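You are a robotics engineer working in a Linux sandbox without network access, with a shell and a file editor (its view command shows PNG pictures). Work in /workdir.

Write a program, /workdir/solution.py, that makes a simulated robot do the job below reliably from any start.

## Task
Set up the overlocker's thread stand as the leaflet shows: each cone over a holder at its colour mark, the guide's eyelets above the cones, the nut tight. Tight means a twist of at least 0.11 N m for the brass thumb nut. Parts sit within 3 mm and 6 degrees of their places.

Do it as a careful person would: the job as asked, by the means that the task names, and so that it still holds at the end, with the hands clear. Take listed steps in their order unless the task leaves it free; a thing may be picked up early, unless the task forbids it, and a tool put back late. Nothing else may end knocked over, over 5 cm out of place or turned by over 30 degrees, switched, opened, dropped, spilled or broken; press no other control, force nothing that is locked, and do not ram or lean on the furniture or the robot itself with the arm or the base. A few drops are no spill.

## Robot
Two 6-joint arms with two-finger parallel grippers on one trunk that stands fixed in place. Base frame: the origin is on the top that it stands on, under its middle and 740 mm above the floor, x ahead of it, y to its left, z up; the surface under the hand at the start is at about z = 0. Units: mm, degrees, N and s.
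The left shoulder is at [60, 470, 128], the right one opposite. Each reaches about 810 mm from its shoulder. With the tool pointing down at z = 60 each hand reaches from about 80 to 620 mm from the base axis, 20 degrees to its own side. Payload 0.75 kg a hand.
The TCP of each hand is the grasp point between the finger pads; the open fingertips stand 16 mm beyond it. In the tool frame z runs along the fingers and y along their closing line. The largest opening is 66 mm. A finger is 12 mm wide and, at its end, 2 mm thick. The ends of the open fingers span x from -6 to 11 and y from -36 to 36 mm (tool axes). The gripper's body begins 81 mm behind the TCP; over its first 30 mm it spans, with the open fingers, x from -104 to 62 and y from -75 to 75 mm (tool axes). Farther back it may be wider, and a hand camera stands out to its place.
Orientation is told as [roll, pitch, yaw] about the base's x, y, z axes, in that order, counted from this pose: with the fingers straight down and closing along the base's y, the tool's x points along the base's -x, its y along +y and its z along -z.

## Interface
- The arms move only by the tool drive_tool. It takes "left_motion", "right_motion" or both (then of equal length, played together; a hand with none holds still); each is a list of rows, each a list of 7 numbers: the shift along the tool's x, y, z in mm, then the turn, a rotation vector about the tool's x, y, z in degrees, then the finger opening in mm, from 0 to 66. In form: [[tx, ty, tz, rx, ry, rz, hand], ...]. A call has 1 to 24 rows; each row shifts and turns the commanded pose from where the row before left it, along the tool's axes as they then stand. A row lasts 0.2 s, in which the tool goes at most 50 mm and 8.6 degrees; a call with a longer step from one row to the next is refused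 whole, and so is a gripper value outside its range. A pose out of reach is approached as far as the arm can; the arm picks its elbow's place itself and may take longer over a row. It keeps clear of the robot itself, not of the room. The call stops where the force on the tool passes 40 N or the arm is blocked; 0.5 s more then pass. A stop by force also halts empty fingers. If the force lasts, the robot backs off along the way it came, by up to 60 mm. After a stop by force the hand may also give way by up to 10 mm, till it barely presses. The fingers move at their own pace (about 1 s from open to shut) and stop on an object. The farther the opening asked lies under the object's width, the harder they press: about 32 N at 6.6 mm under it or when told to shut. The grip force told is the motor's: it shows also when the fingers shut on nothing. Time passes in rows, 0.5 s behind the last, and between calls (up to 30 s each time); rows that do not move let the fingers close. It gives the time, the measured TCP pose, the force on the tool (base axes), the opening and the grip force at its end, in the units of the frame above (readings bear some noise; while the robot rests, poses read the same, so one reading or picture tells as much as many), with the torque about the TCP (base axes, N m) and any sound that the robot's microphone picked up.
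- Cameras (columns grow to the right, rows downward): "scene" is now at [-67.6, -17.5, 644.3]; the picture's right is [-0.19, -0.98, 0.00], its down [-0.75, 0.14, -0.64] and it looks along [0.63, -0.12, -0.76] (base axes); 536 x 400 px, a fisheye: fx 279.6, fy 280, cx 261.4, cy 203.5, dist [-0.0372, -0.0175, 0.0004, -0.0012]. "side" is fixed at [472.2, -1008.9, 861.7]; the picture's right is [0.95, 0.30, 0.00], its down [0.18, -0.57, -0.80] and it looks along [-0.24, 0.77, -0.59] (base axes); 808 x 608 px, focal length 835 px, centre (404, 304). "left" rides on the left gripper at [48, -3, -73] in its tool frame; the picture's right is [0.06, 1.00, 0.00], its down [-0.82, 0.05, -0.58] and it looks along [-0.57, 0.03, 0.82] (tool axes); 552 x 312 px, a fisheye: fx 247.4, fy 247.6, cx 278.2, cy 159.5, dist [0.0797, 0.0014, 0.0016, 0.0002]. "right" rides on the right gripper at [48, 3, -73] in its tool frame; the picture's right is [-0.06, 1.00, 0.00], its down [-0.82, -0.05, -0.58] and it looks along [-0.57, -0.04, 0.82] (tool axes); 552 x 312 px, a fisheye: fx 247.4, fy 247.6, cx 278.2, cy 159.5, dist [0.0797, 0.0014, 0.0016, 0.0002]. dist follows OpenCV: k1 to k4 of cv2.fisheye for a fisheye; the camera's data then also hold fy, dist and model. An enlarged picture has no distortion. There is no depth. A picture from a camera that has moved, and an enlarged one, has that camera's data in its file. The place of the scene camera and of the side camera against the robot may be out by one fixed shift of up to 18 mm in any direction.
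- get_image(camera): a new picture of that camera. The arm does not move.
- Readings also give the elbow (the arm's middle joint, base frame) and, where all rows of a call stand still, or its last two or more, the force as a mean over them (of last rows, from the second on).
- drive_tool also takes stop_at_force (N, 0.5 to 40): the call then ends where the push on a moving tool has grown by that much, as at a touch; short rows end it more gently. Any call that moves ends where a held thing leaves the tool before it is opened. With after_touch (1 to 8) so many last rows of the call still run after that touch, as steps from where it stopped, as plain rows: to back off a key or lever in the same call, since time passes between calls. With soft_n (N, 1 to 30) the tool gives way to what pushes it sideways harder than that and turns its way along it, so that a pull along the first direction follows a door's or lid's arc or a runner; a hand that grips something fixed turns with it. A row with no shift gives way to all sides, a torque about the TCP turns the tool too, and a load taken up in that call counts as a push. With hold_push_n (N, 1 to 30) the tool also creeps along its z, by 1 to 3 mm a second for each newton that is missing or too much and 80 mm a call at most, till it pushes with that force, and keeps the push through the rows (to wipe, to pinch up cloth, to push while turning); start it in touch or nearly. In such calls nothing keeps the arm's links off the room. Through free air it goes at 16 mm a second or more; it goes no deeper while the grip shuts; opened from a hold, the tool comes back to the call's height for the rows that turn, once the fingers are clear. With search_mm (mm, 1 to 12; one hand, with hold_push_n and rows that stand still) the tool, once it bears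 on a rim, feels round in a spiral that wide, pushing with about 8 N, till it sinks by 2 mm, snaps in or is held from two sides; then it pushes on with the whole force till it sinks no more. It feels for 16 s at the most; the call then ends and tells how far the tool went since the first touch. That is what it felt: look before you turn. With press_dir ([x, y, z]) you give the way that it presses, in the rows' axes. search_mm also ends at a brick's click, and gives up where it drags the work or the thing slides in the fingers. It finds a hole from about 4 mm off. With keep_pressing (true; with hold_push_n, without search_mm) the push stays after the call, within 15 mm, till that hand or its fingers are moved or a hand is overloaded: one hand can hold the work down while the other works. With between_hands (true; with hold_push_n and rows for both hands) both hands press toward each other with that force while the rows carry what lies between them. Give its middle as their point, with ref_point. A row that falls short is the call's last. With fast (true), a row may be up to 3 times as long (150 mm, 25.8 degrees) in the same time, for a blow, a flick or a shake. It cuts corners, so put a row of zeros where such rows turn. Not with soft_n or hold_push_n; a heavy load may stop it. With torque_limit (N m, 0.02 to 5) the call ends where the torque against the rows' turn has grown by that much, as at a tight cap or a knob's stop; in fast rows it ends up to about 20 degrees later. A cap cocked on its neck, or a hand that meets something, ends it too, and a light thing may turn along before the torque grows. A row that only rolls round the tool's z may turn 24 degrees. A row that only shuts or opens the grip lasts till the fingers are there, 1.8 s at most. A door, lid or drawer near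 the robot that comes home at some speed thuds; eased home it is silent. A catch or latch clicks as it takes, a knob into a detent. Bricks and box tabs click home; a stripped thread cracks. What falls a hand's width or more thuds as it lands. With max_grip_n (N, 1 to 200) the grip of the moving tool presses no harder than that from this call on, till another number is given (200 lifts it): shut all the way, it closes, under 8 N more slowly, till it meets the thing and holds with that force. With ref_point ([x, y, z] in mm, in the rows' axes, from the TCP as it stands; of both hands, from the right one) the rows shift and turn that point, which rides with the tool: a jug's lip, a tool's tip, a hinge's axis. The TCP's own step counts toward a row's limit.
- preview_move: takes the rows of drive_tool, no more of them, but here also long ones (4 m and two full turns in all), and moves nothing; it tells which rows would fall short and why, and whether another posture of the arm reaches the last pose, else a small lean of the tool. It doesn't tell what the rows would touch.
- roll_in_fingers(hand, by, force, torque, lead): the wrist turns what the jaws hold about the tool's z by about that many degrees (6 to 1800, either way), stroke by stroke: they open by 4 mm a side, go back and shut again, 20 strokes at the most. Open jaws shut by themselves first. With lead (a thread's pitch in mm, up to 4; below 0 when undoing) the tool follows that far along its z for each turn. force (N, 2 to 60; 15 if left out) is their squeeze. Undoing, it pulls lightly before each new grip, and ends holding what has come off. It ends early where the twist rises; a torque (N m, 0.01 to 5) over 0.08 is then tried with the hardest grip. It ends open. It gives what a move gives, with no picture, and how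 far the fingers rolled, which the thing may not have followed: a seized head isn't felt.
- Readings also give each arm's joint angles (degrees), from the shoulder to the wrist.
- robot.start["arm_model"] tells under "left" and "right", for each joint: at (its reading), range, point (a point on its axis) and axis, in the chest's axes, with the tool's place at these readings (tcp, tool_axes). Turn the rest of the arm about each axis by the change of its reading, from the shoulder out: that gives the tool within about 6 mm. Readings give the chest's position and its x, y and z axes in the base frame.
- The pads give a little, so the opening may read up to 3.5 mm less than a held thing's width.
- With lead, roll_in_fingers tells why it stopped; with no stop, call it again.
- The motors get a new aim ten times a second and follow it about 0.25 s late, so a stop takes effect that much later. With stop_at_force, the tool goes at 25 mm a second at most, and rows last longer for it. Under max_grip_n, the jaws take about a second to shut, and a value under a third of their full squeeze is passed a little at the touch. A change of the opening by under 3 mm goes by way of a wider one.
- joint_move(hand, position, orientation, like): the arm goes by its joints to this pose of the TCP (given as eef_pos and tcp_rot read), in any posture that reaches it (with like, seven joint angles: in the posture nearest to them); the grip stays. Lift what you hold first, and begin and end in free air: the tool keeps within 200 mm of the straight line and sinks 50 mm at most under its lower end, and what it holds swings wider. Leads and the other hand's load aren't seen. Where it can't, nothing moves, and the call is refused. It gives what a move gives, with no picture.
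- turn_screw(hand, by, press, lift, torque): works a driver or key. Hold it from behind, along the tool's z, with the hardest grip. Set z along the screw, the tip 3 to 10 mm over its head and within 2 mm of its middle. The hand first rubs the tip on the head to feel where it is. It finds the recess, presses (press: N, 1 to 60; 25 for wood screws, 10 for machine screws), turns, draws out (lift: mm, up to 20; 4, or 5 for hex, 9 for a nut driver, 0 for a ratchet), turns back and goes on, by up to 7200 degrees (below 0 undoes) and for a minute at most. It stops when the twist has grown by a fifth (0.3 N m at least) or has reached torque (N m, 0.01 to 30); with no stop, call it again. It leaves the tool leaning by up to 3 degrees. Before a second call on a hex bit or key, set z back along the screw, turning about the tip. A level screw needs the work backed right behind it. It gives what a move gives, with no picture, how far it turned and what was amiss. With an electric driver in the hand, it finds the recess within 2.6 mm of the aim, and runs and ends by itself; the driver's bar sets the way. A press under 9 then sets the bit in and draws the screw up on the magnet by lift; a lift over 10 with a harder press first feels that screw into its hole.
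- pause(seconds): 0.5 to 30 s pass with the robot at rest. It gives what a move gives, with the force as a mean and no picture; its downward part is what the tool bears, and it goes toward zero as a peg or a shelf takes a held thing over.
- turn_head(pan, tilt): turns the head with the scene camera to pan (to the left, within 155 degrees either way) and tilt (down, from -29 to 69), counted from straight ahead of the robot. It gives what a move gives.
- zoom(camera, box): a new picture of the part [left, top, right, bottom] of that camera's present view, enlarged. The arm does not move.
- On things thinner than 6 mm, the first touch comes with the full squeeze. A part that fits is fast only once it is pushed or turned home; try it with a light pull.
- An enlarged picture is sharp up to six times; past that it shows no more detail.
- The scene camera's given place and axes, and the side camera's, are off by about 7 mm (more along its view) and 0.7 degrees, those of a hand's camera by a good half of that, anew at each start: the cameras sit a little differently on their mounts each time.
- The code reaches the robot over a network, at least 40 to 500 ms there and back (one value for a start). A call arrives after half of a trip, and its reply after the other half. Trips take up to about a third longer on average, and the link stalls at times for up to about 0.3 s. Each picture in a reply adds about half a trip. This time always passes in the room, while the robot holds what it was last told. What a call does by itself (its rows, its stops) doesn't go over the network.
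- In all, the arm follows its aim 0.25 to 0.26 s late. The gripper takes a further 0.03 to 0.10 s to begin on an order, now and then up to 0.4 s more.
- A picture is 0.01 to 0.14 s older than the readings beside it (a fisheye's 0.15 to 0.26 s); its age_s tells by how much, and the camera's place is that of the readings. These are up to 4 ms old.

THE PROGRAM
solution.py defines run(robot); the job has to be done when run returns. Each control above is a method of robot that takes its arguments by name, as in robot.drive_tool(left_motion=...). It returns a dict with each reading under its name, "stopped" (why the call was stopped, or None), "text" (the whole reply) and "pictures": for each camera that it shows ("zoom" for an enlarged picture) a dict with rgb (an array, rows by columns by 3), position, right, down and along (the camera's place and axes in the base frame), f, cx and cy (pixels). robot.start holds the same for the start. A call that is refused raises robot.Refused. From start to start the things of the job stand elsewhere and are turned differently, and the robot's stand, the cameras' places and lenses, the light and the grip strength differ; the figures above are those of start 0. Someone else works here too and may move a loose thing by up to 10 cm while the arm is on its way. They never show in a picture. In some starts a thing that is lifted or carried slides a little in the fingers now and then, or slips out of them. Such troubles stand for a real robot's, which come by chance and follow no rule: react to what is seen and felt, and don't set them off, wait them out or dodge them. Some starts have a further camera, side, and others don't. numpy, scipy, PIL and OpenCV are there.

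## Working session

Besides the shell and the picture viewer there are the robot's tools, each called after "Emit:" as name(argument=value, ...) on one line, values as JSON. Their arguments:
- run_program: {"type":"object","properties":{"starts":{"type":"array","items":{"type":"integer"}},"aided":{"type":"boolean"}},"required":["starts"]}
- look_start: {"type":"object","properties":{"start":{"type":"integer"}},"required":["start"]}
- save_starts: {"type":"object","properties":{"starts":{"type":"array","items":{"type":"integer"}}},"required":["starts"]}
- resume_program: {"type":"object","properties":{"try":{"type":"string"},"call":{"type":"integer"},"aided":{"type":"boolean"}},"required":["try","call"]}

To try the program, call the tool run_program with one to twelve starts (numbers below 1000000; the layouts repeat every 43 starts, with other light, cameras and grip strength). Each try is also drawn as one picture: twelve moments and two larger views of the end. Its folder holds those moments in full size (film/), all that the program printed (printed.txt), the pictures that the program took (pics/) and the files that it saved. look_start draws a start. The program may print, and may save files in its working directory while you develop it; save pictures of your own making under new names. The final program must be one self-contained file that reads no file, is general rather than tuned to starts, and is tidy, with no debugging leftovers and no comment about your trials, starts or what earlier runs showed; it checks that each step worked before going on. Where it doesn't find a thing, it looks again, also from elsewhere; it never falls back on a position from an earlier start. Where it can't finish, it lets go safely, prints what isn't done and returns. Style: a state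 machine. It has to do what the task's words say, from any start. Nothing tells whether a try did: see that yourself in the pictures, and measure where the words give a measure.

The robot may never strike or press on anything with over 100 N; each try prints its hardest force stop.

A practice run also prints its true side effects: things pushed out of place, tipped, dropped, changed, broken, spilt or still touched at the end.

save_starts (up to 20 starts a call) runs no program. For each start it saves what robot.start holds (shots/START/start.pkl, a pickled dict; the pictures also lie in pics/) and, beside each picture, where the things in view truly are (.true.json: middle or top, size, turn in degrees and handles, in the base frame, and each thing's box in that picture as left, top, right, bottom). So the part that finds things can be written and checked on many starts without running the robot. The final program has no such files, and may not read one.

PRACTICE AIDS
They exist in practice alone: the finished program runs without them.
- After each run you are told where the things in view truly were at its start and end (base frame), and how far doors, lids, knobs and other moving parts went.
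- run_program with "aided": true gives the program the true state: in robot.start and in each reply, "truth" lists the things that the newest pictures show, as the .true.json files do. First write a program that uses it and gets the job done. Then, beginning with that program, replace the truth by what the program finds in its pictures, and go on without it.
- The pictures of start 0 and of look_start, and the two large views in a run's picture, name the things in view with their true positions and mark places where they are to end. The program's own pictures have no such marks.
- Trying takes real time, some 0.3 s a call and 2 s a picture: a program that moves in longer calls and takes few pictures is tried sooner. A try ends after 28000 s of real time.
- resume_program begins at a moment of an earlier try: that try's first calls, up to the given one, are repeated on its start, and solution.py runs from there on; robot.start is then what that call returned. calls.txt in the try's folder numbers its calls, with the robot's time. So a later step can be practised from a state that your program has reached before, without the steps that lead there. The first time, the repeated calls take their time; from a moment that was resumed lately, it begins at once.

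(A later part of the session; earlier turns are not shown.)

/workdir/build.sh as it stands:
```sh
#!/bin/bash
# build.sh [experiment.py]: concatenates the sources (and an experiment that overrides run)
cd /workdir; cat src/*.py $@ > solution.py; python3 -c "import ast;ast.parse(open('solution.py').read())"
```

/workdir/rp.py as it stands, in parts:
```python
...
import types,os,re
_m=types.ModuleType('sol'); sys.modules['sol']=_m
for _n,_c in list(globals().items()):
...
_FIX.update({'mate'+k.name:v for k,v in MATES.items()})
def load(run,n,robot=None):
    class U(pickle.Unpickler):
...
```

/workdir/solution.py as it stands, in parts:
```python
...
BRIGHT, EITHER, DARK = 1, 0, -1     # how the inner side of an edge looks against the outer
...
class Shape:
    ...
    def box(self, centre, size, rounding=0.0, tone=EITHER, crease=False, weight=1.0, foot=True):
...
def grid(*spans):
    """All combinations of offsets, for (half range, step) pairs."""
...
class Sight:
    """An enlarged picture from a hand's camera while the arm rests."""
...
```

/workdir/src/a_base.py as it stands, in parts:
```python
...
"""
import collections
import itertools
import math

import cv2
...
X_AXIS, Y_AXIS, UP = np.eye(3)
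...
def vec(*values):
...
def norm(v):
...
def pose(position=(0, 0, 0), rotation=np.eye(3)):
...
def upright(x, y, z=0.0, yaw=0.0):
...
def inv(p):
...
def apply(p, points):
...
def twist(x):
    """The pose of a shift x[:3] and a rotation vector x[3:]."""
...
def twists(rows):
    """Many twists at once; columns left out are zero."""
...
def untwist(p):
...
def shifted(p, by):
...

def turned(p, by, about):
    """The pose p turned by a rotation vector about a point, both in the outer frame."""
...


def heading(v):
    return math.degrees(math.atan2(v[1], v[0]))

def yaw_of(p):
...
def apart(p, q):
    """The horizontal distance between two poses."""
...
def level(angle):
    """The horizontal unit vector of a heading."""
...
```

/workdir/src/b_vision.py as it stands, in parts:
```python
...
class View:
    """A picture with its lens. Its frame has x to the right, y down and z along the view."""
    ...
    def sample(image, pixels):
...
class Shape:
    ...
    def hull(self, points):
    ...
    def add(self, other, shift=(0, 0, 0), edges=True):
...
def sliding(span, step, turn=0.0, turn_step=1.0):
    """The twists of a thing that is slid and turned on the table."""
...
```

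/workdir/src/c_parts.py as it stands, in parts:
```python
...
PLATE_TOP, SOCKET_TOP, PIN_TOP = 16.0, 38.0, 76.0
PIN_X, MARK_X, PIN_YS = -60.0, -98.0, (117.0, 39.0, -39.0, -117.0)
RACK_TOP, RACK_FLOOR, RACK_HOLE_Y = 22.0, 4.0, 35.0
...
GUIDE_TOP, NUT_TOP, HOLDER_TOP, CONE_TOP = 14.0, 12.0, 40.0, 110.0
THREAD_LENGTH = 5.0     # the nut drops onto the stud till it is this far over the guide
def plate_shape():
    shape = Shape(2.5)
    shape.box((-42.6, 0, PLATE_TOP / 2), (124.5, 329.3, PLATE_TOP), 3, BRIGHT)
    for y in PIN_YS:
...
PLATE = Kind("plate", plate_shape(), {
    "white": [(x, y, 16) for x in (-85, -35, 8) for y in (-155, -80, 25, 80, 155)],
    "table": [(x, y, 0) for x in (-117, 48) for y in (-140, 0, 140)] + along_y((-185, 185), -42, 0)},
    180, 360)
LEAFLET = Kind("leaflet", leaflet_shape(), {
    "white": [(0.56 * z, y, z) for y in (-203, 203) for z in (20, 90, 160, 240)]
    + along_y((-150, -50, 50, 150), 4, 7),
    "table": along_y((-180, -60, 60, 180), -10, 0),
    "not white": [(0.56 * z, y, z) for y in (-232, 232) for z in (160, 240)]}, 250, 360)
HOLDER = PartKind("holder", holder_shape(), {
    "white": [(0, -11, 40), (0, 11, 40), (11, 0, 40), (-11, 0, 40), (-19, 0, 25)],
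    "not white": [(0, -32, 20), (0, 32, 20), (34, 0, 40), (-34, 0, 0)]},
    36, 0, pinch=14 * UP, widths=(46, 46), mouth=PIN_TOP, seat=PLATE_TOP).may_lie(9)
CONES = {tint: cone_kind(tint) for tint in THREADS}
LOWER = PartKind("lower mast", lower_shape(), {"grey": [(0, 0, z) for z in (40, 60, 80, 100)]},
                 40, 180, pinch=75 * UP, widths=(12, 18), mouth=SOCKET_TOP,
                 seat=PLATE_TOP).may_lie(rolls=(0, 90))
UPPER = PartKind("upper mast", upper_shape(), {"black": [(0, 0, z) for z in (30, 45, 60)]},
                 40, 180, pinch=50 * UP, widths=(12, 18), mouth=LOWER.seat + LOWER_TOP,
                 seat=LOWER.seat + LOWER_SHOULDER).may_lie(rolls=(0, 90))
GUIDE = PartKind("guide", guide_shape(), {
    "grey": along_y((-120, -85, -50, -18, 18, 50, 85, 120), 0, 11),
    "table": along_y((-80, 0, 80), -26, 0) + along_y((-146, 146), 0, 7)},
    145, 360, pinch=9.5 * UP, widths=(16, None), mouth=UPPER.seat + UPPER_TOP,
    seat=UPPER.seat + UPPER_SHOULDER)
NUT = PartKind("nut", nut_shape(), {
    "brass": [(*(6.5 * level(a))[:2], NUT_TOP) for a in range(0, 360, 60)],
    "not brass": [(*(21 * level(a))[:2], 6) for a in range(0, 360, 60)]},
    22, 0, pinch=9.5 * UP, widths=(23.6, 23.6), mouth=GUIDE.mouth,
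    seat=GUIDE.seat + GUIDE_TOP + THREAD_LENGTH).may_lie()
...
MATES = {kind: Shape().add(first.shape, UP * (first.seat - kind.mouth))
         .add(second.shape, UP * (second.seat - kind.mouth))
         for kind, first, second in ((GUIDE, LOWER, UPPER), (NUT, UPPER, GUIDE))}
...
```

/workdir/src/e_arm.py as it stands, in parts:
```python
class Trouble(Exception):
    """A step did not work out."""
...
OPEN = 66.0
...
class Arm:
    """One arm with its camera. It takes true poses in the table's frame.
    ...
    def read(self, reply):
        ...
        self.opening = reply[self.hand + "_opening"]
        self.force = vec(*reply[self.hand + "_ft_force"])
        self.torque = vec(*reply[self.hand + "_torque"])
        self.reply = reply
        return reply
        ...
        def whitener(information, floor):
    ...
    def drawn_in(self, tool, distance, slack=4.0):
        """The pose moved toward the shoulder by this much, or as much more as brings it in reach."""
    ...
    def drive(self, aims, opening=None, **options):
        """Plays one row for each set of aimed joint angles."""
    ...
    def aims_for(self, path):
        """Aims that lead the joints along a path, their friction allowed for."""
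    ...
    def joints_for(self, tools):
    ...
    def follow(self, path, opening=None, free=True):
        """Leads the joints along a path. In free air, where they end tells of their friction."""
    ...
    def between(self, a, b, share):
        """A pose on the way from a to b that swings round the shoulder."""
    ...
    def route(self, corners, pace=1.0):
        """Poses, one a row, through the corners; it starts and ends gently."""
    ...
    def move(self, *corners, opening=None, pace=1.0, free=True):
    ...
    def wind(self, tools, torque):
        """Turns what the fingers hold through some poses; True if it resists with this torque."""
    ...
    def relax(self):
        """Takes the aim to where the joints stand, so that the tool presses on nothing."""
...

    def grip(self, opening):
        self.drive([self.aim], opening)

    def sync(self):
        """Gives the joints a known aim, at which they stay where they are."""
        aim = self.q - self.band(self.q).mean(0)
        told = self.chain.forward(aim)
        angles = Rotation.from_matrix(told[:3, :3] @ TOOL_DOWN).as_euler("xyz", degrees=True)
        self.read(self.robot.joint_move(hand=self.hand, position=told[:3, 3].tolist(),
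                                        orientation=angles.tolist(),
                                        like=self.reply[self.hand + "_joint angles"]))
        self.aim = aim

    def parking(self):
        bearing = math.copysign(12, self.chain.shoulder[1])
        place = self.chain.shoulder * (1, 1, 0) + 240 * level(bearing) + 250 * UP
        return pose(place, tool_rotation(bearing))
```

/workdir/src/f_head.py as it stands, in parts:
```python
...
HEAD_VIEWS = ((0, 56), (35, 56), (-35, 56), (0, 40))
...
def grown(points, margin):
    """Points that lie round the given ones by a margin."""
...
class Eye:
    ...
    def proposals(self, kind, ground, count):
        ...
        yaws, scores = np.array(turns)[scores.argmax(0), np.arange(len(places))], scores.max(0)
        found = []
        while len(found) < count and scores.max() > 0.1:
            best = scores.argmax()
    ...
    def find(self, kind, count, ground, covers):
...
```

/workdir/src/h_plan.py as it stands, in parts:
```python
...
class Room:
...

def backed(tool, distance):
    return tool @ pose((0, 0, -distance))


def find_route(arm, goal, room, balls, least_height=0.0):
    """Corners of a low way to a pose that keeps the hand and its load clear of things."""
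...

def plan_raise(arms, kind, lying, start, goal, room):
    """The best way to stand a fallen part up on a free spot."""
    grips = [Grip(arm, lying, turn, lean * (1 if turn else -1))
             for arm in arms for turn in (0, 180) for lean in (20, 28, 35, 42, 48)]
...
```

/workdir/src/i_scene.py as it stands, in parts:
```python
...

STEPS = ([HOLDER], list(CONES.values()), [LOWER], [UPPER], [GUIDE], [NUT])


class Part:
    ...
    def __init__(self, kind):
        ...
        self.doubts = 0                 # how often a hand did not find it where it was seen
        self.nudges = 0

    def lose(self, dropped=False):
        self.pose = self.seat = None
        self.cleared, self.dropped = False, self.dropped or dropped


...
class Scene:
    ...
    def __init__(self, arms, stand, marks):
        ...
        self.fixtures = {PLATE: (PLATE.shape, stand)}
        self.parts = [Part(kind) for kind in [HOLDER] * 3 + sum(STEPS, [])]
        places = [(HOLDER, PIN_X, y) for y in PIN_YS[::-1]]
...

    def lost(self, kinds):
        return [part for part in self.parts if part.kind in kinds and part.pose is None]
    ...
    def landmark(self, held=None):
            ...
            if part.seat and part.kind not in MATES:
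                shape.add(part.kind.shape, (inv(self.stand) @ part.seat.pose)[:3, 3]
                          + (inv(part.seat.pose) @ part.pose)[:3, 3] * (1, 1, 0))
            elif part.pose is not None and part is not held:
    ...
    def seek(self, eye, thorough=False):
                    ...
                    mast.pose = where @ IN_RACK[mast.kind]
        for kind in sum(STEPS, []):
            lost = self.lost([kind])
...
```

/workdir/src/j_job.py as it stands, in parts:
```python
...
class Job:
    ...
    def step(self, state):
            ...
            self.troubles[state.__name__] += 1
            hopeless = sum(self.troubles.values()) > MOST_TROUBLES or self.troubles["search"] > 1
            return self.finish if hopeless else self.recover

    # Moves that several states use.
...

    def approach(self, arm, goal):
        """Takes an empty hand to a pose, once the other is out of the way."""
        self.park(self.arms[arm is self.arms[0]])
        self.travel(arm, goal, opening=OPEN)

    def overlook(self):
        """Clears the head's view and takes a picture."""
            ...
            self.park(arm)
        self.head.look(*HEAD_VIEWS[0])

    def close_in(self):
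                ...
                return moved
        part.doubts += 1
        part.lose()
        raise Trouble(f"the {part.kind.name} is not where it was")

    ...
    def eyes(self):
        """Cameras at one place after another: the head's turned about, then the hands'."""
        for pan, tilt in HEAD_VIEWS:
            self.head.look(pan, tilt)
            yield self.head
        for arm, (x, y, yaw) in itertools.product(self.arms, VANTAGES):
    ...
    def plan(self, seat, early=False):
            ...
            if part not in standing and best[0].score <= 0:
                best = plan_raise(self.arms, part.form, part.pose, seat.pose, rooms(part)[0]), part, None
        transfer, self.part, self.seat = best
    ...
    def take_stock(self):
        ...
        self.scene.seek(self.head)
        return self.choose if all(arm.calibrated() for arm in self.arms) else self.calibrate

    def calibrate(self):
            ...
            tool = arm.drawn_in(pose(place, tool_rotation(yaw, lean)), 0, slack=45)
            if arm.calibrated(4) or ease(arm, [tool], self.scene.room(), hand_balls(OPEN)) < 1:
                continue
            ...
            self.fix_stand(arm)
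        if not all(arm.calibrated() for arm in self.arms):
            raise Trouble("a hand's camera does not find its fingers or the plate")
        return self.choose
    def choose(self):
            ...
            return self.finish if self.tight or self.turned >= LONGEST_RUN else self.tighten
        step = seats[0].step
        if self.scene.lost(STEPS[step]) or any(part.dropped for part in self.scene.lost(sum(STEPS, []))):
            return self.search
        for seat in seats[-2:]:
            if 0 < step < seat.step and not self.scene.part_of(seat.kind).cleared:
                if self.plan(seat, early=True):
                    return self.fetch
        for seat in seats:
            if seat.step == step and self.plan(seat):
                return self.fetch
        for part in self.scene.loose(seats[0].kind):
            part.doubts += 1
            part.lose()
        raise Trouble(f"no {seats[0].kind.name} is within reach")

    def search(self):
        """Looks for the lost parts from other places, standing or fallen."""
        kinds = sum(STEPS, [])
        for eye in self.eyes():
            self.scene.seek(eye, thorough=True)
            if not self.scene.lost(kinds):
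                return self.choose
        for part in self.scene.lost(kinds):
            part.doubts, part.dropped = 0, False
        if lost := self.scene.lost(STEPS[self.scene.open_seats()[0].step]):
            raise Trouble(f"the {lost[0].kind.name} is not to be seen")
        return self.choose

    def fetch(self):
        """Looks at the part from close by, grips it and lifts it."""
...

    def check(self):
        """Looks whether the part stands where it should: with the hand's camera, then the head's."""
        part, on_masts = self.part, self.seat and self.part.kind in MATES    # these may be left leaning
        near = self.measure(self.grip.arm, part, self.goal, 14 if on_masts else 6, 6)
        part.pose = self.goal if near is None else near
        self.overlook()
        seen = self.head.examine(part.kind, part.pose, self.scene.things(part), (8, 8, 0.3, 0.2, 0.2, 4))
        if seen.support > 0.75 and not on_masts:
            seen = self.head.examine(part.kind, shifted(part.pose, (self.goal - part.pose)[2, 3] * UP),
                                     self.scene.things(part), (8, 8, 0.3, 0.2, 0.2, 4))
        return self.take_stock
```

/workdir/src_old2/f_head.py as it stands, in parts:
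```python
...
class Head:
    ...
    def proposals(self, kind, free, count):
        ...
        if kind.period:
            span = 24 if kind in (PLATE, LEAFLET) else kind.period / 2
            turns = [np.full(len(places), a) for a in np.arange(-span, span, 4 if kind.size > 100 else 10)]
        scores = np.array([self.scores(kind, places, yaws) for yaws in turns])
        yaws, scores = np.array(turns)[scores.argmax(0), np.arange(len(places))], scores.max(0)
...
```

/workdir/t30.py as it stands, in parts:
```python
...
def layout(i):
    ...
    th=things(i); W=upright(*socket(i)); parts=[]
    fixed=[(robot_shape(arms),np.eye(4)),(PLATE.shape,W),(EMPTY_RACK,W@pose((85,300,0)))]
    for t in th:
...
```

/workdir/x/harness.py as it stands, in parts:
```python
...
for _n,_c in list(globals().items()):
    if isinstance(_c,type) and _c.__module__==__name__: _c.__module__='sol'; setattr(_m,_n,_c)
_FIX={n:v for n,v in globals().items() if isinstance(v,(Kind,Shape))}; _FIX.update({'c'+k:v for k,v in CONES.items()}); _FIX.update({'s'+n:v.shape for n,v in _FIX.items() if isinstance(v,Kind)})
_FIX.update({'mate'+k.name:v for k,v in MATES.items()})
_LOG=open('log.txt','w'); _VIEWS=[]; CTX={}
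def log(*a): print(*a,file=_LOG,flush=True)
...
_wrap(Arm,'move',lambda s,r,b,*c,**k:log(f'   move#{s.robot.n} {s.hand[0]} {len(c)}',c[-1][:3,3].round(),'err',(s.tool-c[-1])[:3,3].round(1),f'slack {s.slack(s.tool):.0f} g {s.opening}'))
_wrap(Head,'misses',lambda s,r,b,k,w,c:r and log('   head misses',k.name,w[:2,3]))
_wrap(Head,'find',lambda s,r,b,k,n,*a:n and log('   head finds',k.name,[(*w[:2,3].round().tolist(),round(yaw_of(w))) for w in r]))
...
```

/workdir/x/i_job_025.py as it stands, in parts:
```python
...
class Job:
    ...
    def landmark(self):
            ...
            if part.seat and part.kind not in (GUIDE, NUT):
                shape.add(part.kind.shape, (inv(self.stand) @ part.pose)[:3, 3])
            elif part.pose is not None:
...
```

```bash
cd /workdir; python3 - <<'EOF'
import re
p='src/j_job.py'; s=open(p).read()
s=s[:s.index('    def check(self):')]
s+='''    def check(self):
        """Looks whether the part stands where it should, from the hand and then from the head."""
        part, seat, height = self.part, self.seat, self.goal[2, 3]
        on_masts = seat and part.kind in MATES      # these may be left leaning
        near = self.measure(self.grip.arm, part, self.goal, 14 if on_masts else 6, 6)
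        part.pose = self.goal if near is None else near
        self.overlook()
        seen = self.head.examine(part.kind, upright(*part.pose[:2, 3], height, yaw_of(self.goal)),
                                 self.scene.things(part), sigma=(8, 8, 0.3, 0.2, 0.2, 4))
        if seen.support < 0.75 and near is None:
            part.lose(dropped=True)
            raise Trouble(f"the {part.kind.name} is not where it was put")
        if abs(part.pose[2, 3] - height) > 3.5:
            raise Trouble(f"the {part.kind.name} is not all the way down")
        best = near if seen.support < 0.75 else seen.pose
        part.pose = upright(*best[:2, 3], height, yaw_of(best))
        if seat:
            off = apart(part.pose, seat.pose)
            if off > (16 if on_masts else 5):
                raise Trouble(f"the {part.kind.name} is {off:.0f} mm off its seat")
            if part.kind in CONES.values() and off > 2 and part.nudges < 3:
                return self.centre
            part.seat, self.square = seat, not on_masts or off < 3.5
        return self.take_stock

    def centre(self):
        """Shifts a cone in its play on the holder, by as much as it was seen off its seat."""
        part, seat = self.part, self.seat.pose
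        off = (part.pose - seat)[:2, 3]
        part.nudges += 1
        self.close_in()
        self.goal = upright(*(part.pose[:2, 3] - off), seat[2, 3], yaw_of(part.pose))
        self.seize()
        self.sink()
        return self.release

    def tighten(self):
        """Turns the nut down stroke by stroke, till it has twice resisted with the full twist.

        The strokes carry the guide round in its play, so it is set straight shortly before the
        nut clamps it, and again at the end."""
        nut = self.scene.part_of(NUT)
        pinch = nut.seat.pose[:3, 3] + (NUT_TOP - THREAD_LENGTH) * UP
        self.grip = stroke = plan_stroke(self.arms, pinch, self.scene.room_at(STEPS.index([LOWER])))
        arm, stops = stroke.arm, 0
        self.approach(arm, backed(stroke.tool(0), 50))
        self.fix_stud(arm, NUT, nut.pose)
        arm.move(stroke.tool(0), opening=38, pace=0.3)
        pause_at, self.square = RUN_DOWN if self.turned < RUN_DOWN else LONGEST_RUN, False
        while stops < 2 and self.turned < pause_at:
            arm.follow(arm.joints_for(stroke.arc(stroke.swing)))
            arm.grip(0)
            if abs(arm.opening - NUT.widths[0]) > 4:
                raise Trouble("the fingers miss the nut")
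            resists = arm.wind(stroke.arc(-stroke.swing, 4 if stops else 7.5, press=1.5), TIGHT)
            arm.grip(33)
            if resists:
                arm.sync()
            stops = stops + 1 if resists else 0
            self.turned += 0 if resists else 2 * stroke.swing
        arm.follow(arm.joints_for(stroke.arc(0)))
        arm.withdraw()
        self.tight = stops == 2
        nut.pose = shifted(nut.seat.pose, -THREAD_LENGTH * UP)
        return self.straighten

    def straighten(self):
        """Grips the guide's bar as it should stand: that turns it in its play and rights the masts."""
        guide = self.scene.part_of(GUIDE)
        seat, room = guide.seat.pose, self.scene.room_at(guide.seat.step)
        grips = [Grip(arm, GUIDE, turn, lean, (1, y, 0)) for arm in self.arms for y in (78, -78)
                 for turn in (90, -90) for lean in (0, 10, 20, 30, 40, -10, -20, -30)]
        self.grip = grip = max(grips, key=lambda grip: grip.rate(seat, room))
        arm = grip.arm
        self.approach(arm, backed(grip.tool(seat), grip.standoff))
        self.fix_stand(arm)
        arm.move(grip.tool(seat), pace=0.3)
        arm.grip(30)
        arm.grip(0)
        arm.withdraw(grip.standoff)
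        seen = self.measure(arm, guide, seat, 4)
        most = min(4.0, 1.5 + self.troubles["straighten"])
        if seen is None or apart(seen, seat) > 3 or abs(yaw_of(inv(seat) @ seen)) > most:
            raise Trouble("the guide does not stand straight")
        guide.pose, self.square = seen, True
        return self.check_nut if self.tight else self.choose

    def check_nut(self):
        """Looks whether the tight nut bears on the guide."""
        down = self.scene.part_of(GUIDE).pose @ pose(GUIDE_TOP * UP)
        sight = Sight(self.grip.arm, apply(down, grown(8 * UP, 22)))
        seen = sight.find(NUT.shape, down, (0.3, 0.3, 4, 0.3, 0.3, 1),
                          down @ twists(grid((1, 1), (1, 1), (6, 0.5))))
        if seen.support > 0.6 and (seen.pose - down)[2, 3] > 2:
            self.tight = False
            raise Trouble("the nut sticks above the guide")
        return self.choose

    def recover(self):
        """After a trouble: sets a held part aside or frees the hands, and takes stock anew."""
        grip, next_state = self.grip, self.survey if self.scene else self.prepare
        if grip:
            grip.arm.failures[grip.kind, grip.lean] += 1
        for arm in self.arms:
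            with contextlib.suppress(self.robot.Refused):
                arm.sync()
        if self.held is not None:
            grip.arm.grip(0)
            if grip.arm.holds():
                return self.set_aside
            if self.seat and apart(grip.arm.tool @ self.held, self.goal) < 15:
                next_state = self.check     # it may have fallen into its seat
            self.part.lose(dropped=True)
            self.held = None
        for arm in self.arms:
            if not arm.parked():
                arm.withdraw()
        return next_state

    def set_aside(self):
        """Finds a free spot for the held part."""
        arm, kind = self.grip.arm, self.part.kind
        now, room = arm.tool @ self.held, self.scene.room(self.part)
        if self.seat and apart(now, self.goal) < 20 and now[2, 3] < kind.mouth + HOVER / 2:
            arm.move(shifted(arm.tool, UP * lift_for(kind, now)), pace=0.3, free=False)
        turn = heading(inv(self.held)[:3, 1]) - 90
        for spot in free_spots(kind, now, now, room)[:200]:
            if kind is not GUIDE:
                spot = upright(*spot[:3, 3], heading(spot[:3, 3] - arm.chain.shoulder) - turn)
            tool = spot @ inv(self.held)
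            if ease(arm, [backed(tool, self.grip.standoff), tool], room, hand_balls(OPEN)) > 0.7:
                self.seat, self.goal = None, spot
                return self.carry
        raise Trouble(f"there is no spot for the {kind.name}")

    def finish(self):
        """Lets go of all and clears the hands."""
        if self.held is not None:
            self.grip.arm.put_down(self.foot_height())
            self.held = None
        for arm in self.arms if self.scene else ():
            if arm.aim_opening < OPEN:
                arm.withdraw()
            self.park(arm)
        return self.report

    def report(self):
        undone = ["the stand is not found"]
        if self.scene:
            undone = [f"a {seat.kind.name} is not in place" for seat in self.scene.open_seats()]
        undone += ["the nut is not tight"] * (not self.tight)
        undone += ["the guide is askew"] * (not self.square)
        print("Not done: " + "; ".join(undone) if undone else "The thread stand is set up.")


def run(robot):
    Job(robot).run()
'''
def rep(a,b):
    global s
    assert s.count(a)==1,(a,s.count(a)); s=s.replace(a,b)
rep('''            hopeless = sum(self.troubles.values()) > MOST_TROUBLES or self.troubles["search"] > 1
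            return self.finish if hopeless else self.recover
''','''        if sum(self.troubles.values()) <= MOST_TROUBLES:
            return self.recover
        return self.report if state == self.finish else self.finish
''')
rep('''    def approach(self, arm, goal):''','''    def approach(self, arm, goal, opening=OPEN):''')
rep('''        self.travel(arm, goal, opening=OPEN)

    def overlook(self):''','''        self.travel(arm, goal, opening)

    def overlook(self, view=HEAD_VIEWS[0]):''')
rep('''        self.head.look(*HEAD_VIEWS[0])''','''        self.head.look(*view)''')
rep('''        for pan, tilt in HEAD_VIEWS:
            self.head.look(pan, tilt)
            yield self.head''','''        for view in HEAD_VIEWS:
            self.overlook(view)
            yield self.head''')
rep('''        return self.choose if all(arm.calibrated() for arm in self.arms) else self.calibrate''',
'''        return self.calibrate if any(len(arm.sightings) < 2 for arm in self.arms) else self.choose''')
rep('''            if arm.calibrated(4) or ease(''','''            enough = len(arm.sightings) >= 4 and arm.finger_fits
            if enough or ease(''')
rep('''        if not all(arm.calibrated() for arm in self.arms):
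            raise Trouble("a hand's camera does not find its fingers or the plate")''','''        if any(len(arm.sightings) < 2 for arm in self.arms):
            raise Trouble("a hand's camera does not find the plate")''')
a=s.index('        step = seats[0].step\n'); b=s.index('    def fetch(self):')
s=s[:a]+'''        step = seats[0].step
        if any(part.searches < 1 + (part.kind in STEPS[step]) for part in self.scene.lost()):
            return self.search
        for seat in seats[-2:]:
            if 0 < step < seat.step and not self.scene.part_of(seat.kind).cleared:
                if self.plan(seat, early=True):
                    return self.fetch
        for seat in seats:
            if seat.step == step and self.plan(seat):
                return self.fetch
        doubtful = [part for kind in STEPS[step] for part in self.scene.loose(kind)]
        if not doubtful:
            return self.finish
        for part in doubtful:
            part.doubt()
        raise Trouble(f"no {doubtful[0].kind.name} is within reach")

    def search(self):
        """Looks for the lost parts from other places, standing or fallen."""
        for eye in self.eyes():
            self.scene.seek(eye, thorough=True)
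            if not self.scene.lost():
                break
        for part in self.scene.lost():
            part.searches, part.doubts = part.searches + 1, 0
        return self.choose

'''+s[b:]
rep('''        part.doubts += 1
        part.lose()
        raise Trouble(f"the {part.kind.name} is not where it was")''','''        part.doubt()
        raise Trouble(f"the {part.kind.name} is not where it was")''')
rep("plan_raise(self.arms, part.form, part.pose,","plan_raise(self.arms, part, part.pose,") if 0 else None
rep('''                best = plan_raise(self.arms, part.form, part.pose, seat.pose, rooms(part)[0]), part, None''',
'''                transfer = plan_raise(self.arms, part.kind, part.form, part.pose, seat.pose, rooms(part)[0])
                best = transfer, part, None''')
open(p,'w').write(s)

p='src/i_scene.py'; s=open(p).read()
rep('''        self.nudges = 0

    def lose(self, dropped=False):
        self.pose = self.seat = None
        self.cleared, self.dropped = False, self.dropped or dropped
''','''        self.searches = self.nudges = 0

    def lose(self, dropped=False):
        self.pose = self.seat = None
        self.cleared, self.dropped, self.searches = False, self.dropped or dropped, 0

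    def doubt(self):
        self.doubts += 1
        self.lose()
''')
rep('''    def lost(self, kinds):''','''    def lost(self, kinds=KINDS):''')
rep('''[UPPER], [GUIDE], [NUT])
''','''[UPPER], [GUIDE], [NUT])
KINDS = tuple(itertools.chain(*STEPS))
''')
rep("[HOLDER] * 3 + sum(STEPS, [])","(HOLDER,) * 3 + KINDS")
rep("for kind in sum(STEPS, []):","for kind in KINDS:")
rep('''(inv(self.stand) @ part.seat.pose)[:3, 3]
                          + (inv(part.seat.pose) @ part.pose)[:3, 3] * (1, 1, 0))''','''(inv(self.stand) @ part.pose)[:3, 3])''')
open(p,'w').write(s)

p='src/e_arm.py'; s=open(p).read()
rep('''    def grip(self, opening):
        self.drive([self.aim], opening)
''','''    def grip(self, opening):
        self.drive([self.aim], opening)

    def holds(self):
        return self.aim_opening == 0 and self.opening > 3

    def withdraw(self, distance=50.0):
        """Opens the hand and draws it back along its fingers."""
        if self.aim_opening == 0:
            self.relax()
            self.grip(min(OPEN, self.opening + 16))
        self.move(self.drawn_in(backed(self.tool, 20), 0), pace=0.3, free=False)
        self.move(self.drawn_in(backed(self.tool, distance - 20), 0), opening=OPEN, pace=0.6)

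    def put_down(self, depth):
        """Lowers the hand by depth, or till its load touches something."""
        tools = self.route([self.tool, shifted(self.tool, -depth * UP)], pace=0.2)
        with contextlib.suppress(Stopped):
            self.drive(self.aims_for(self.joints_for(tools)), stop_at_force=20)
''')
s=s.rstrip('\n')+'''

    def parked(self):
        return norm((self.tool - self.parking())[:3, 3]) < 25


'''
open(p,'w').write(s)

p='src/h_plan.py'; s=open(p).read()
rep('''def backed(tool, distance):
    return tool @ pose((0, 0, -distance))


''','')
open(p,'w').write(s)
p='src/a_base.py'; s=open(p).read()
rep('''def turned(p''','''def backed(tool, distance):
    return tool @ pose((0, 0, -distance))


def turned(p''')
rep("import collections\n","import collections\nimport contextlib\nimport functools\n")
open(p,'w').write(s)
p='src/c_parts.py'; s=open(p).read()
rep('''    shape.box((-42.6, 0, PLATE_TOP / 2), (124.5, 329.3, PLATE_TOP), 3, BRIGHT)''','''    shape.box(PLATE_MIDDLE, PLATE_SIZE, 3, BRIGHT)''')
rep('''PIN_X, MARK_X''','''PLATE_MIDDLE, PLATE_SIZE = vec(-42.6, 0, PLATE_TOP / 2), vec(124.5, 329.3, PLATE_TOP)
PIN_X, MARK_X''')
open(p,'w').write(s)
p='src/f_head.py'; s=open(p).read()
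rep('''        found = []
        for guess in self.proposals(kind, ground, count + 4):''','''        found = []
        for guess in self.proposals(kind, ground, count + 4) if count else ():''')
open(p,'w').write(s)
EOF
grep -n "turned(" src/*.py | head; ./build.sh && python3 -m pyflakes solution.py; awk 'length>105' solution.py | wc -l
```

```text
src/a_base.py:91:def turned(p, by, about):
6
python3.13: No module named pyflakes
```

```bash
cd /workdir; ls src; wc -l src/*; python3 - <<'EOF'
import re
p='src/a_base.py'; s=open(p).read()
a=s.find('def turned(p')
if a>0:
    b=s.index('def heading(v)'); s=s[:a]+s[b:]; open(p,'w').write(s)
EOF
./build.sh; awk 'length>105 {print NR": "$0}' solution.py
cat > lint.py <<'EOF'
# crude undefined-name / unused-name check
import ast,builtins,sys,symtable,re
src=open('/workdir/solution.py').read(); top=symtable.symtable(src,'s','exec')
g={s.get_name() for s in top.get_symbols() if s.is_assigned() or s.is_imported() or s.is_namespace()}
def walk(t):
    for s in t.get_symbols():
        if s.is_global() and s.is_referenced() and s.get_name() not in g and not hasattr(builtins,s.get_name()): print('undefined',s.get_name(),'in',t.get_name())
    for c in t.get_children(): walk(c)
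walk(top)
tree=ast.parse(src)
names=g|{n.name for n in ast.walk(tree) if isinstance(n,ast.FunctionDef)}|{n.attr for n in ast.walk(tree) if isinstance(n,ast.Attribute) and isinstance(n.ctx,ast.Store)}
for n in sorted(names):
    if len(re.findall(r'\b'+n+r'\b',src))<2: print('unused',n)
attrs={n.attr for n in ast.walk(tree) if isinstance(n,ast.Attribute) and isinstance(n.ctx,ast.Load) and isinstance(n.value,(ast.Name,ast.Attribute)) and (getattr(n.value,'id',None) or n.value.attr) in('self','arm','part','scene','grip','head','seat','kind','form','eye','stroke')}
print('unknown attrs',attrs-names)
EOF
python3 lint.py
```

```text
a_base.py
b_vision.py
c_parts.py
d_chain.py
e_arm.py
f_head.py
g_hand.py
h_plan.py
i_scene.py
j_job.py
   119 src/a_base.py
   335 src/b_vision.py
   240 src/c_parts.py
    82 src/d_chain.py
   286 src/e_arm.py
   175 src/f_head.py
    73 src/g_hand.py
   270 src/h_plan.py
   117 src/i_scene.py
   522 src/j_job.py
  2219 total
832:         stands = [(q, seen, stand, whitener(information, floor * (0.2 if q is self.sightings[-1][0] else 1)))
1127:         likely = np.concatenate([View.sample(nearby, some[None])[0] for some in np.array_split(pixels, 6)])
1134:             span, step = 24 if kind in (PLATE, LEAFLET) else kind.period / 2, 4 if kind.size > 100 else 10
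1151:         offsets = twists(sliding(26, 2, 15, 3) if lying else sliding(15, 1.5, 6 * bool(kind.period), 1.5))
1339:     shape.hull([c + 30 * level(a) for c in (vec(0, 0, 60), vec(-100, 0, 640)) for a in range(0, 360, 45)])
1908:                 transfer = plan_raise(self.arms, part.kind, part.form, part.pose, seat.pose, rooms(part)[0])
unused force
unknown attrs set()
```

```bash
cd /workdir; python3 - <<'EOF'
def edit(p,*pairs):
    s=open(p).read()
    for a,b in pairs:
        assert s.count(a)==1,(p,a,s.count(a)); s=s.replace(a,b)
    open(p,'w').write(s)
edit('src/e_arm.py',('''        stands = [(q, seen, stand, whitener(information, floor * (0.2 if q is self.sightings[-1][0] else 1)))
                  for q, seen, stand, information in self.sightings]
''','''        floors = [floor] * (len(self.sightings) - 1) + [0.2 * floor]    # the newest counts most
        stands = [(q, seen, stand, whitener(information, least))
                  for (q, seen, stand, information), least in zip(self.sightings, floors)]
'''),('''        self.force = vec(*reply[self.hand + "_ft_force"])
        self.torque = vec(*reply[self.hand + "_torque"])
''',''))
edit('src/f_head.py',('''        likely = np.concatenate([View.sample(nearby, some[None])[0] for some in np.array_split(pixels, 6)])
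''','''        likely = np.concatenate([View.sample(nearby, some[None])[0]
                                 for some in np.array_split(pixels, 6)])
'''),('''            span, step = 24 if kind in (PLATE, LEAFLET) else kind.period / 2, 4 if kind.size > 100 else 10
''','''            span = 24 if kind in (PLATE, LEAFLET) else kind.period / 2
            step = 4 if kind.size > 100 else 10
'''),('''        offsets = twists(sliding(26, 2, 15, 3) if lying else sliding(15, 1.5, 6 * bool(kind.period), 1.5))
''','''        spans = (26, 2, 15, 3) if lying else (15, 1.5, 6 * bool(kind.period), 1.5)
        offsets = twists(sliding(*spans))
'''))
edit('src/h_plan.py',('''    shape.hull([c + 30 * level(a) for c in (vec(0, 0, 60), vec(-100, 0, 640)) for a in range(0, 360, 45)])
''','''    ends = vec(0, 0, 60), vec(-100, 0, 640)
    shape.hull([end + 30 * level(a) for end in ends for a in range(0, 360, 45)])
'''),('''def plan_raise(arms, kind, lying, start, goal, room):
    """The best way to stand a fallen part up on a free spot."""
''','''def plan_raise(arms, part, goal, room):
    """The best way to stand a fallen part up on a free spot."""
    kind, lying, start = part.kind, part.form, part.pose
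'''))
edit('src/j_job.py',('''                transfer = plan_raise(self.arms, part.kind, part.form, part.pose, seat.pose, rooms(part)[0])
                best = transfer, part, None''','''                best = plan_raise(self.arms, part, seat.pose, rooms(part)[0]), part, None'''))
EOF
cat > x/fix.py <<'EOF'
_m=types.ModuleType('sol'); sys.modules['sol']=_m
for _n,_c in list(globals().items()):
    if isinstance(_c,type) and _c.__module__==__name__: _c.__module__='sol'; setattr(_m,_n,_c)
_FIX={n:v for n,v in globals().items() if isinstance(v,(Kind,Shape))}; _FIX.update({'c'+k:v for k,v in CONES.items()})
_FIX.update({f'{n}_lying{i}':f for n,v in _FIX.items() if isinstance(v,PartKind) for i,f in enumerate(v.fallen)})
_FIX.update({'s'+n:v.shape for n,v in _FIX.items() if isinstance(v,Kind)})
_FIX.update({'mate'+k.name:v for k,v in MATES.items()})
EOF
python3 - <<'EOF'
s=open('/workdir/x/harness.py').read()
a=s.index("_m=types.ModuleType"); b=s.index("_LOG=open")
s=s[:a]+open('/workdir/x/fix.py').read()+s[b:]
a=s.index("_wrap(Head,'misses'")
s=s[:a]+'''_wrap(Eye,'misses',lambda s,r,b,k,w,c:r and log('   head misses',k.name,w[:2,3]))
def _nm(k): return [n for n,v in _FIX.items() if v is k][0]
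_wrap(Eye,'find',lambda s,r,b,k,n,*a:n and log(f'   {s.name} finds#{s.robot.n}',_nm(k),[(round(sp,2),*w[:3,3].round().tolist(),round(yaw_of(w))) for sp,w in r]))
def _examined(s,r,b,kind,guess,*a,**k):
    if CTX['state']=='check': log(f'   HEAD#{s.robot.n} {kind.name} {r.support:.2f} n{r.count}',untwist(inv((CTX['job'].seat or types.SimpleNamespace(pose=guess)).pose)@r.pose))
    if CTX.get('views'): _VIEWS.append(dict(n=s.robot.n,name='s'+_nm(kind),eye=s.name,cam=s.camera,pose=r.pose,guess=guess,state=CTX['state'],support=r.support))
_wrap(Eye,'examine',_examined)
_wrap(Arm,'wind',lambda s,r,b,t,q:log(f'   wind#{s.robot.n} {r}',(s.tool-t[-1])[:3,3].round(1),s.opening))
Arm.force=property(lambda s:vec(*s.reply[s.hand+'_ft_force']))
def print(*a):
    import builtins; j=CTX.get('job'); t=' '.join(map(str,a))[:260]; builtins.print(f'#{j.robot.n if j else 0}',t); log('PRINT',t)
def drive_job(job,state,stop=None):
    CTX['job']=job; t0=time.time()
    while state:
        n=state.__name__; CTX['state']=n
        if n in('fetch','tighten','straighten','recover','align','finish','search','choose','centre','check'): _save(job,n)
        g=job.grip
        log(f'#{job.robot.n} t{job.robot.t:.0f} r{time.time()-t0:.0f} {n}',*((_nm(g.kind),g.arm.hand,'lean',g.lean,'turn',round(g.turn),'from',job.part.pose[:3,3].round(),'to',job.goal[:3,3].round(),'' if job.seat else 'RELAY') if n=='fetch' else ()))
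        if n==stop or CTX.get('stop'): break
        try: state=job.step(state)
        except Exception: print(traceback.format_exc()[-250:]); log(traceback.format_exc()); break
    print('end',f't{job.robot.t:.0f} calls {job.robot.n} seated',sum(p.seat is not None for p in job.scene.parts),'troubles',dict(job.troubles))
    if _VIEWS: pickle.dump(_VIEWS,open('views.pkl','wb'))
def begin(robot):
    r=Counter(robot)
    if robot.start.get('time',0)>0:
        path=open('/workdir/resume.txt').read().strip(); job,n=_load(path,r); job.troubles.clear(); r.n=int(os.path.basename(path)[:-4]); CTX['job']=job
        if n=='choose' and job.head.view is None: pass
        return job,getattr(job,n)
    job=Job(r); return job,job.prepare
def run(robot):
    CTX['views']=True
    drive_job(*begin(robot))
'''
open('/workdir/x/harness.py','w').write(s)
s=open('/workdir/rp.py').read()
a=s.index("_m=types.ModuleType"); b=s.index("def load(")
s=s[:a]+open('/workdir/x/fix.py').read().replace(" and _c.__module__==__name__: _c.__module__='sol'; ",": ")+s[b:]
open('/workdir/rp.py','w').write(s)
EOF
cat > x/drop.py <<'EOF'


# ---- development: let go of parts on purpose, to exercise the recovery
DROPS={'holder':(.3,40),'red cone':(.25,50),'teal cone':(.0,25),'lower mast':(.25,50),'upper mast':(.7,150),'guide':(.2,40),'nut':(.3,60)}
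_carry=Job.carry
def carry(s):
    done=s.__dict__.setdefault('drops',set()); k=s.part.kind.name
    if k in DROPS and k not in done:
        done.add(k); share,h=DROPS[k]; arm=s.grip.arm
        a=arm.tool; b=s.carrying_at(h); t=arm.between(a,b,share); t[2,3]=b[2,3]
        while s.scene.room(s.part).distance(apply(t@s.held,s.part.kind.outline)).min()<15: t[2,3]+=10
        s.travel(arm,t); log('DROP',k,(arm.tool@s.held)[:3,3].round())
        arm.grip(OPEN); arm.grip(0); s.confirm_hold()
    return _carry(s)
Job.carry=carry
EOF
./build.sh; python3 lint.py; sed -i 's/^    fixed=\[(robot_shape/    fixed=[(robot_shape/' t30.py; time python3 t30.py 0 4 6
```

```text
unknown attrs set()
0 [355.   0.] r20:0.89 l10:0.91 l0:1.00 l0:1.00 | r30:0.85 r10:0.95 r0:1.00 r0:1.00 | l10:0.85 l20:0.83 r20:0.79 ->- 24s
4 [ 355. -100.] r0:1.00 r30:0.78 l10:0.94 l0:1.00 | r10:0.95 r0:1.00 r0:1.00 r0:1.00 | l30:0.13>l0:0.91[170. -25.] l40:0.74 r0:0.95 ->l0:0.96[170. -50.] 2s
6 [255. -50.] l30:0.82 l10:0.93 l0:1.00 l0:1.00 | r10:0.95 r0:1.00 r0:0.94 r0:1.00 | l20:0.81 l20:0.84 r0:0.95 l16:0.60 1s
real	0m28.485s
user	0m26.826s
sys	0m0.141s
```

```bash
cd /workdir; ./build.sh x/harness.py x/drop.py
```

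```text
(no output)
```

Emit:
run_program(starts=[4,6])

```text
start 4: the program crashed; ended at 0 s after 0 calls; force stops 0; side effects: none; picture: runs/026_start4/film.png
truly, at the start (base frame, mm): white cone holder middle [144.0, 35.0, 20.0], turned 17.0 degrees; white cone holder middle [248.0, 172.0, 20.0], turned 102.0 degrees; white cone holder middle [317.0, 218.0, 20.0], turned -84.0 degrees; white cone holder middle [176.0, 261.0, 20.0], turned 51.0 degrees; yellow thread cone middle [401.0, -502.0, 55.0], turned 100.0 degrees; teal thread cone middle [83.0, -279.0, 55.0], turned -15.0 degrees; black thread cone middle [188.0, -397.0, 55.0], turned -64.0 degrees; red thread cone middle [257.0, -313.0, 55.0], turned 92.0 degrees; silver lower mast middle [440.0, 235.0, 59.0], turned -90.0 degrees; black upper mast middle [440.0, 165.0, 53.0], turned -90.0 degrees; grey thread guide middle [456.0, -125.0, 7.0], turned -106.0 degrees; brass thumb nut middle [414.0, 100.0, 6.0], turned -70.0 degrees; leaflet middle [663.0, -90.0, 133.0], turned -89.0 degrees
truly, at the end (base frame, mm): white cone holder middle [144.0, 35.0, 20.0], turned 17.0 degrees; white cone holder middle [248.0, 172.0, 20.0], turned 102.0 degrees; white cone holder middle [317.0, 218.0, 20.0], turned -84.0 degrees; white cone holder middle [176.0, 261.0, 20.0], turned 51.0 degrees; yellow thread cone middle [401.0, -502.0, 55.0], turned 100.0 degrees; teal thread cone middle [83.0, -279.0, 55.0], turned -15.0 degrees; black thread cone middle [188.0, -397.0, 55.0], turned -64.0 degrees; red thread cone middle [257.0, -313.0, 55.0], turned 92.0 degrees; silver lower mast middle [440.0, 235.0, 59.0], turned -90.0 degrees; black upper mast middle [440.0, 165.0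, 53.0], turned -90.0 degrees; grey thread guide middle [456.0, -125.0, 7.0], turned -106.0 degrees; brass thumb nut middle [414.0, 100.0, 6.0], turned -70.0 degrees; leaflet middle [663.0, -90.0, 133.0], turned -89.0 degrees
Traceback (most recent call last):
  File "solution.py", line 2302, in run
    drive_job(*begin(robot))
    ~~~~~~~~~^^^^^^^^^^^^^^^
  File "solution.py", line 2287, in drive_job
    log(f'#{job.robot.n} t{job.robot.t:.0f} r{time.time()-t0:.0f} {n}',*((_nm(g.kind),g.arm.hand,'lean',g.lean,'turn',round(g.turn),'from',job.part.pose[:3,3].round(),'to',job.goal[:3,3].round(),'' if job.seat else 'RELAY') if n=='fetch' else ()))
    ~~~^^^^^^^^^^^^^^^^^^^^^^^^^^^^^^^^^^^^^^^^^^^^^^^^^^^^^^^^^^^^^^^^^^^^^^^^^^^^^^^^^^^^^^^^^^^^^^^^^^^^^^^^^^^^^^^^^^^^^^^^^^^^^^^^^^^^^^^^^^^^^^^^^^^^^^^^^^^^^^^^^^^^^^^^^^^^^^^^^^^^^^^^^^^^^^^^^^^^^^^^^^^^^^^^^^^^^^^^^^^^^^^^^^^^^^^^^^^^^^^^
  File "solution.py", line 2230, in log
    def log(*a): print(*a,file=_LOG,flush=True)
                 ~~~~~^^^^^^^^^^^^^^^^^^^^^^^^^
TypeError: print() got an unexpected keyword argument 'file'

start 6: the program crashed; ended at 0 s after 0 calls; force stops 0; side effects: none; picture: runs/026_start6/film.png
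truly, at the start (base frame, mm): white cone holder middle [110.0, 209.0, 20.0], turned -65.0 degrees; white cone holder middle [0.0, 239.0, 20.0], turned 159.0 degrees; white cone holder middle [216.0, 203.0, 20.0], turned -127.0 degrees; white cone holder middle [146.0, 316.0, 20.0], turned 58.0 degrees; yellow thread cone middle [427.0, -424.0, 55.0], turned -1.0 degrees; teal thread cone middle [84.0, -236.0, 55.0], turned 97.0 degrees; black thread cone middle [193.0, -458.0, 55.0], turned -98.0 degrees; red thread cone middle [202.0, -297.0, 55.0], turned -25.0 degrees; silver lower mast middle [340.0, 285.0, 59.0], turned -90.0 degrees; black upper mast middle [340.0, 215.0, 53.0], turned -90.0 degrees; grey thread guide middle [343.0, -92.0, 7.0], turned -86.0 degrees; brass thumb nut middle [346.0, 136.0, 6.0], turned -57.0 degrees; leaflet middle [528.0, 48.0, 133.0], turned -96.0 degrees
truly, at the end (base frame, mm): white cone holder middle [110.0, 209.0, 20.0], turned -65.0 degrees; white cone holder middle [0.0, 239.0, 20.0], turned 159.0 degrees; white cone holder middle [216.0, 203.0, 20.0], turned -127.0 degrees; white cone holder middle [146.0, 316.0, 20.0], turned 58.0 degrees; yellow thread cone middle [427.0, -424.0, 55.0], turned -1.0 degrees; teal thread cone middle [84.0, -236.0, 55.0], turned 97.0 degrees; black thread cone middle [193.0, -458.0, 55.0], turned -98.0 degrees; red thread cone middle [202.0, -297.0, 55.0], turned -25.0 degrees; silver lower mast middle [340.0, 285.0, 59.0], turned -90.0 degrees; black upper mast middle [340.0, 215.0, 53.0], turned -90.0 degrees; grey thread guide middle [343.0, -92.0, 7.0], turned -86.0 degrees; brass thumb nut middle [346.0, 136.0, 6.0], turned -57.0 degrees; leaflet middle [528.0, 48.0,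 133.0], turned -96.0 degrees
Traceback (most recent call last):
  File "solution.py", line 2302, in run
    drive_job(*begin(robot))
    ~~~~~~~~~^^^^^^^^^^^^^^^
  File "solution.py", line 2287, in drive_job
    log(f'#{job.robot.n} t{job.robot.t:.0f} r{time.time()-t0:.0f} {n}',*((_nm(g.kind),g.arm.hand,'lean',g.lean,'turn',round(g.turn),'from',job.part.pose[:3,3].round(),'to',job.goal[:3,3].round(),'' if job.seat else 'RELAY') if n=='fetch' else ()))
    ~~~^^^^^^^^^^^^^^^^^^^^^^^^^^^^^^^^^^^^^^^^^^^^^^^^^^^^^^^^^^^^^^^^^^^^^^^^^^^^^^^^^^^^^^^^^^^^^^^^^^^^^^^^^^^^^^^^^^^^^^^^^^^^^^^^^^^^^^^^^^^^^^^^^^^^^^^^^^^^^^^^^^^^^^^^^^^^^^^^^^^^^^^^^^^^^^^^^^^^^^^^^^^^^^^^^^^^^^^^^^^^^^^^^^^^^^^^^^^^^^^^
  File "solution.py", line 2230, in log
    def log(*a): print(*a,file=_LOG,flush=True)
                 ~~~~~^^^^^^^^^^^^^^^^^^^^^^^^^
TypeError: print() got an unexpected keyword argument 'file'
```

```bash
cd /workdir; sed -i "s/^def log(\*a): print(\*a,file=_LOG,flush=True)/import builtins\ndef log(*a): builtins.print(*a,file=_LOG,flush=True)/" x/harness.py; ./build.sh x/harness.py x/drop.py
```

```text
(no output)
```

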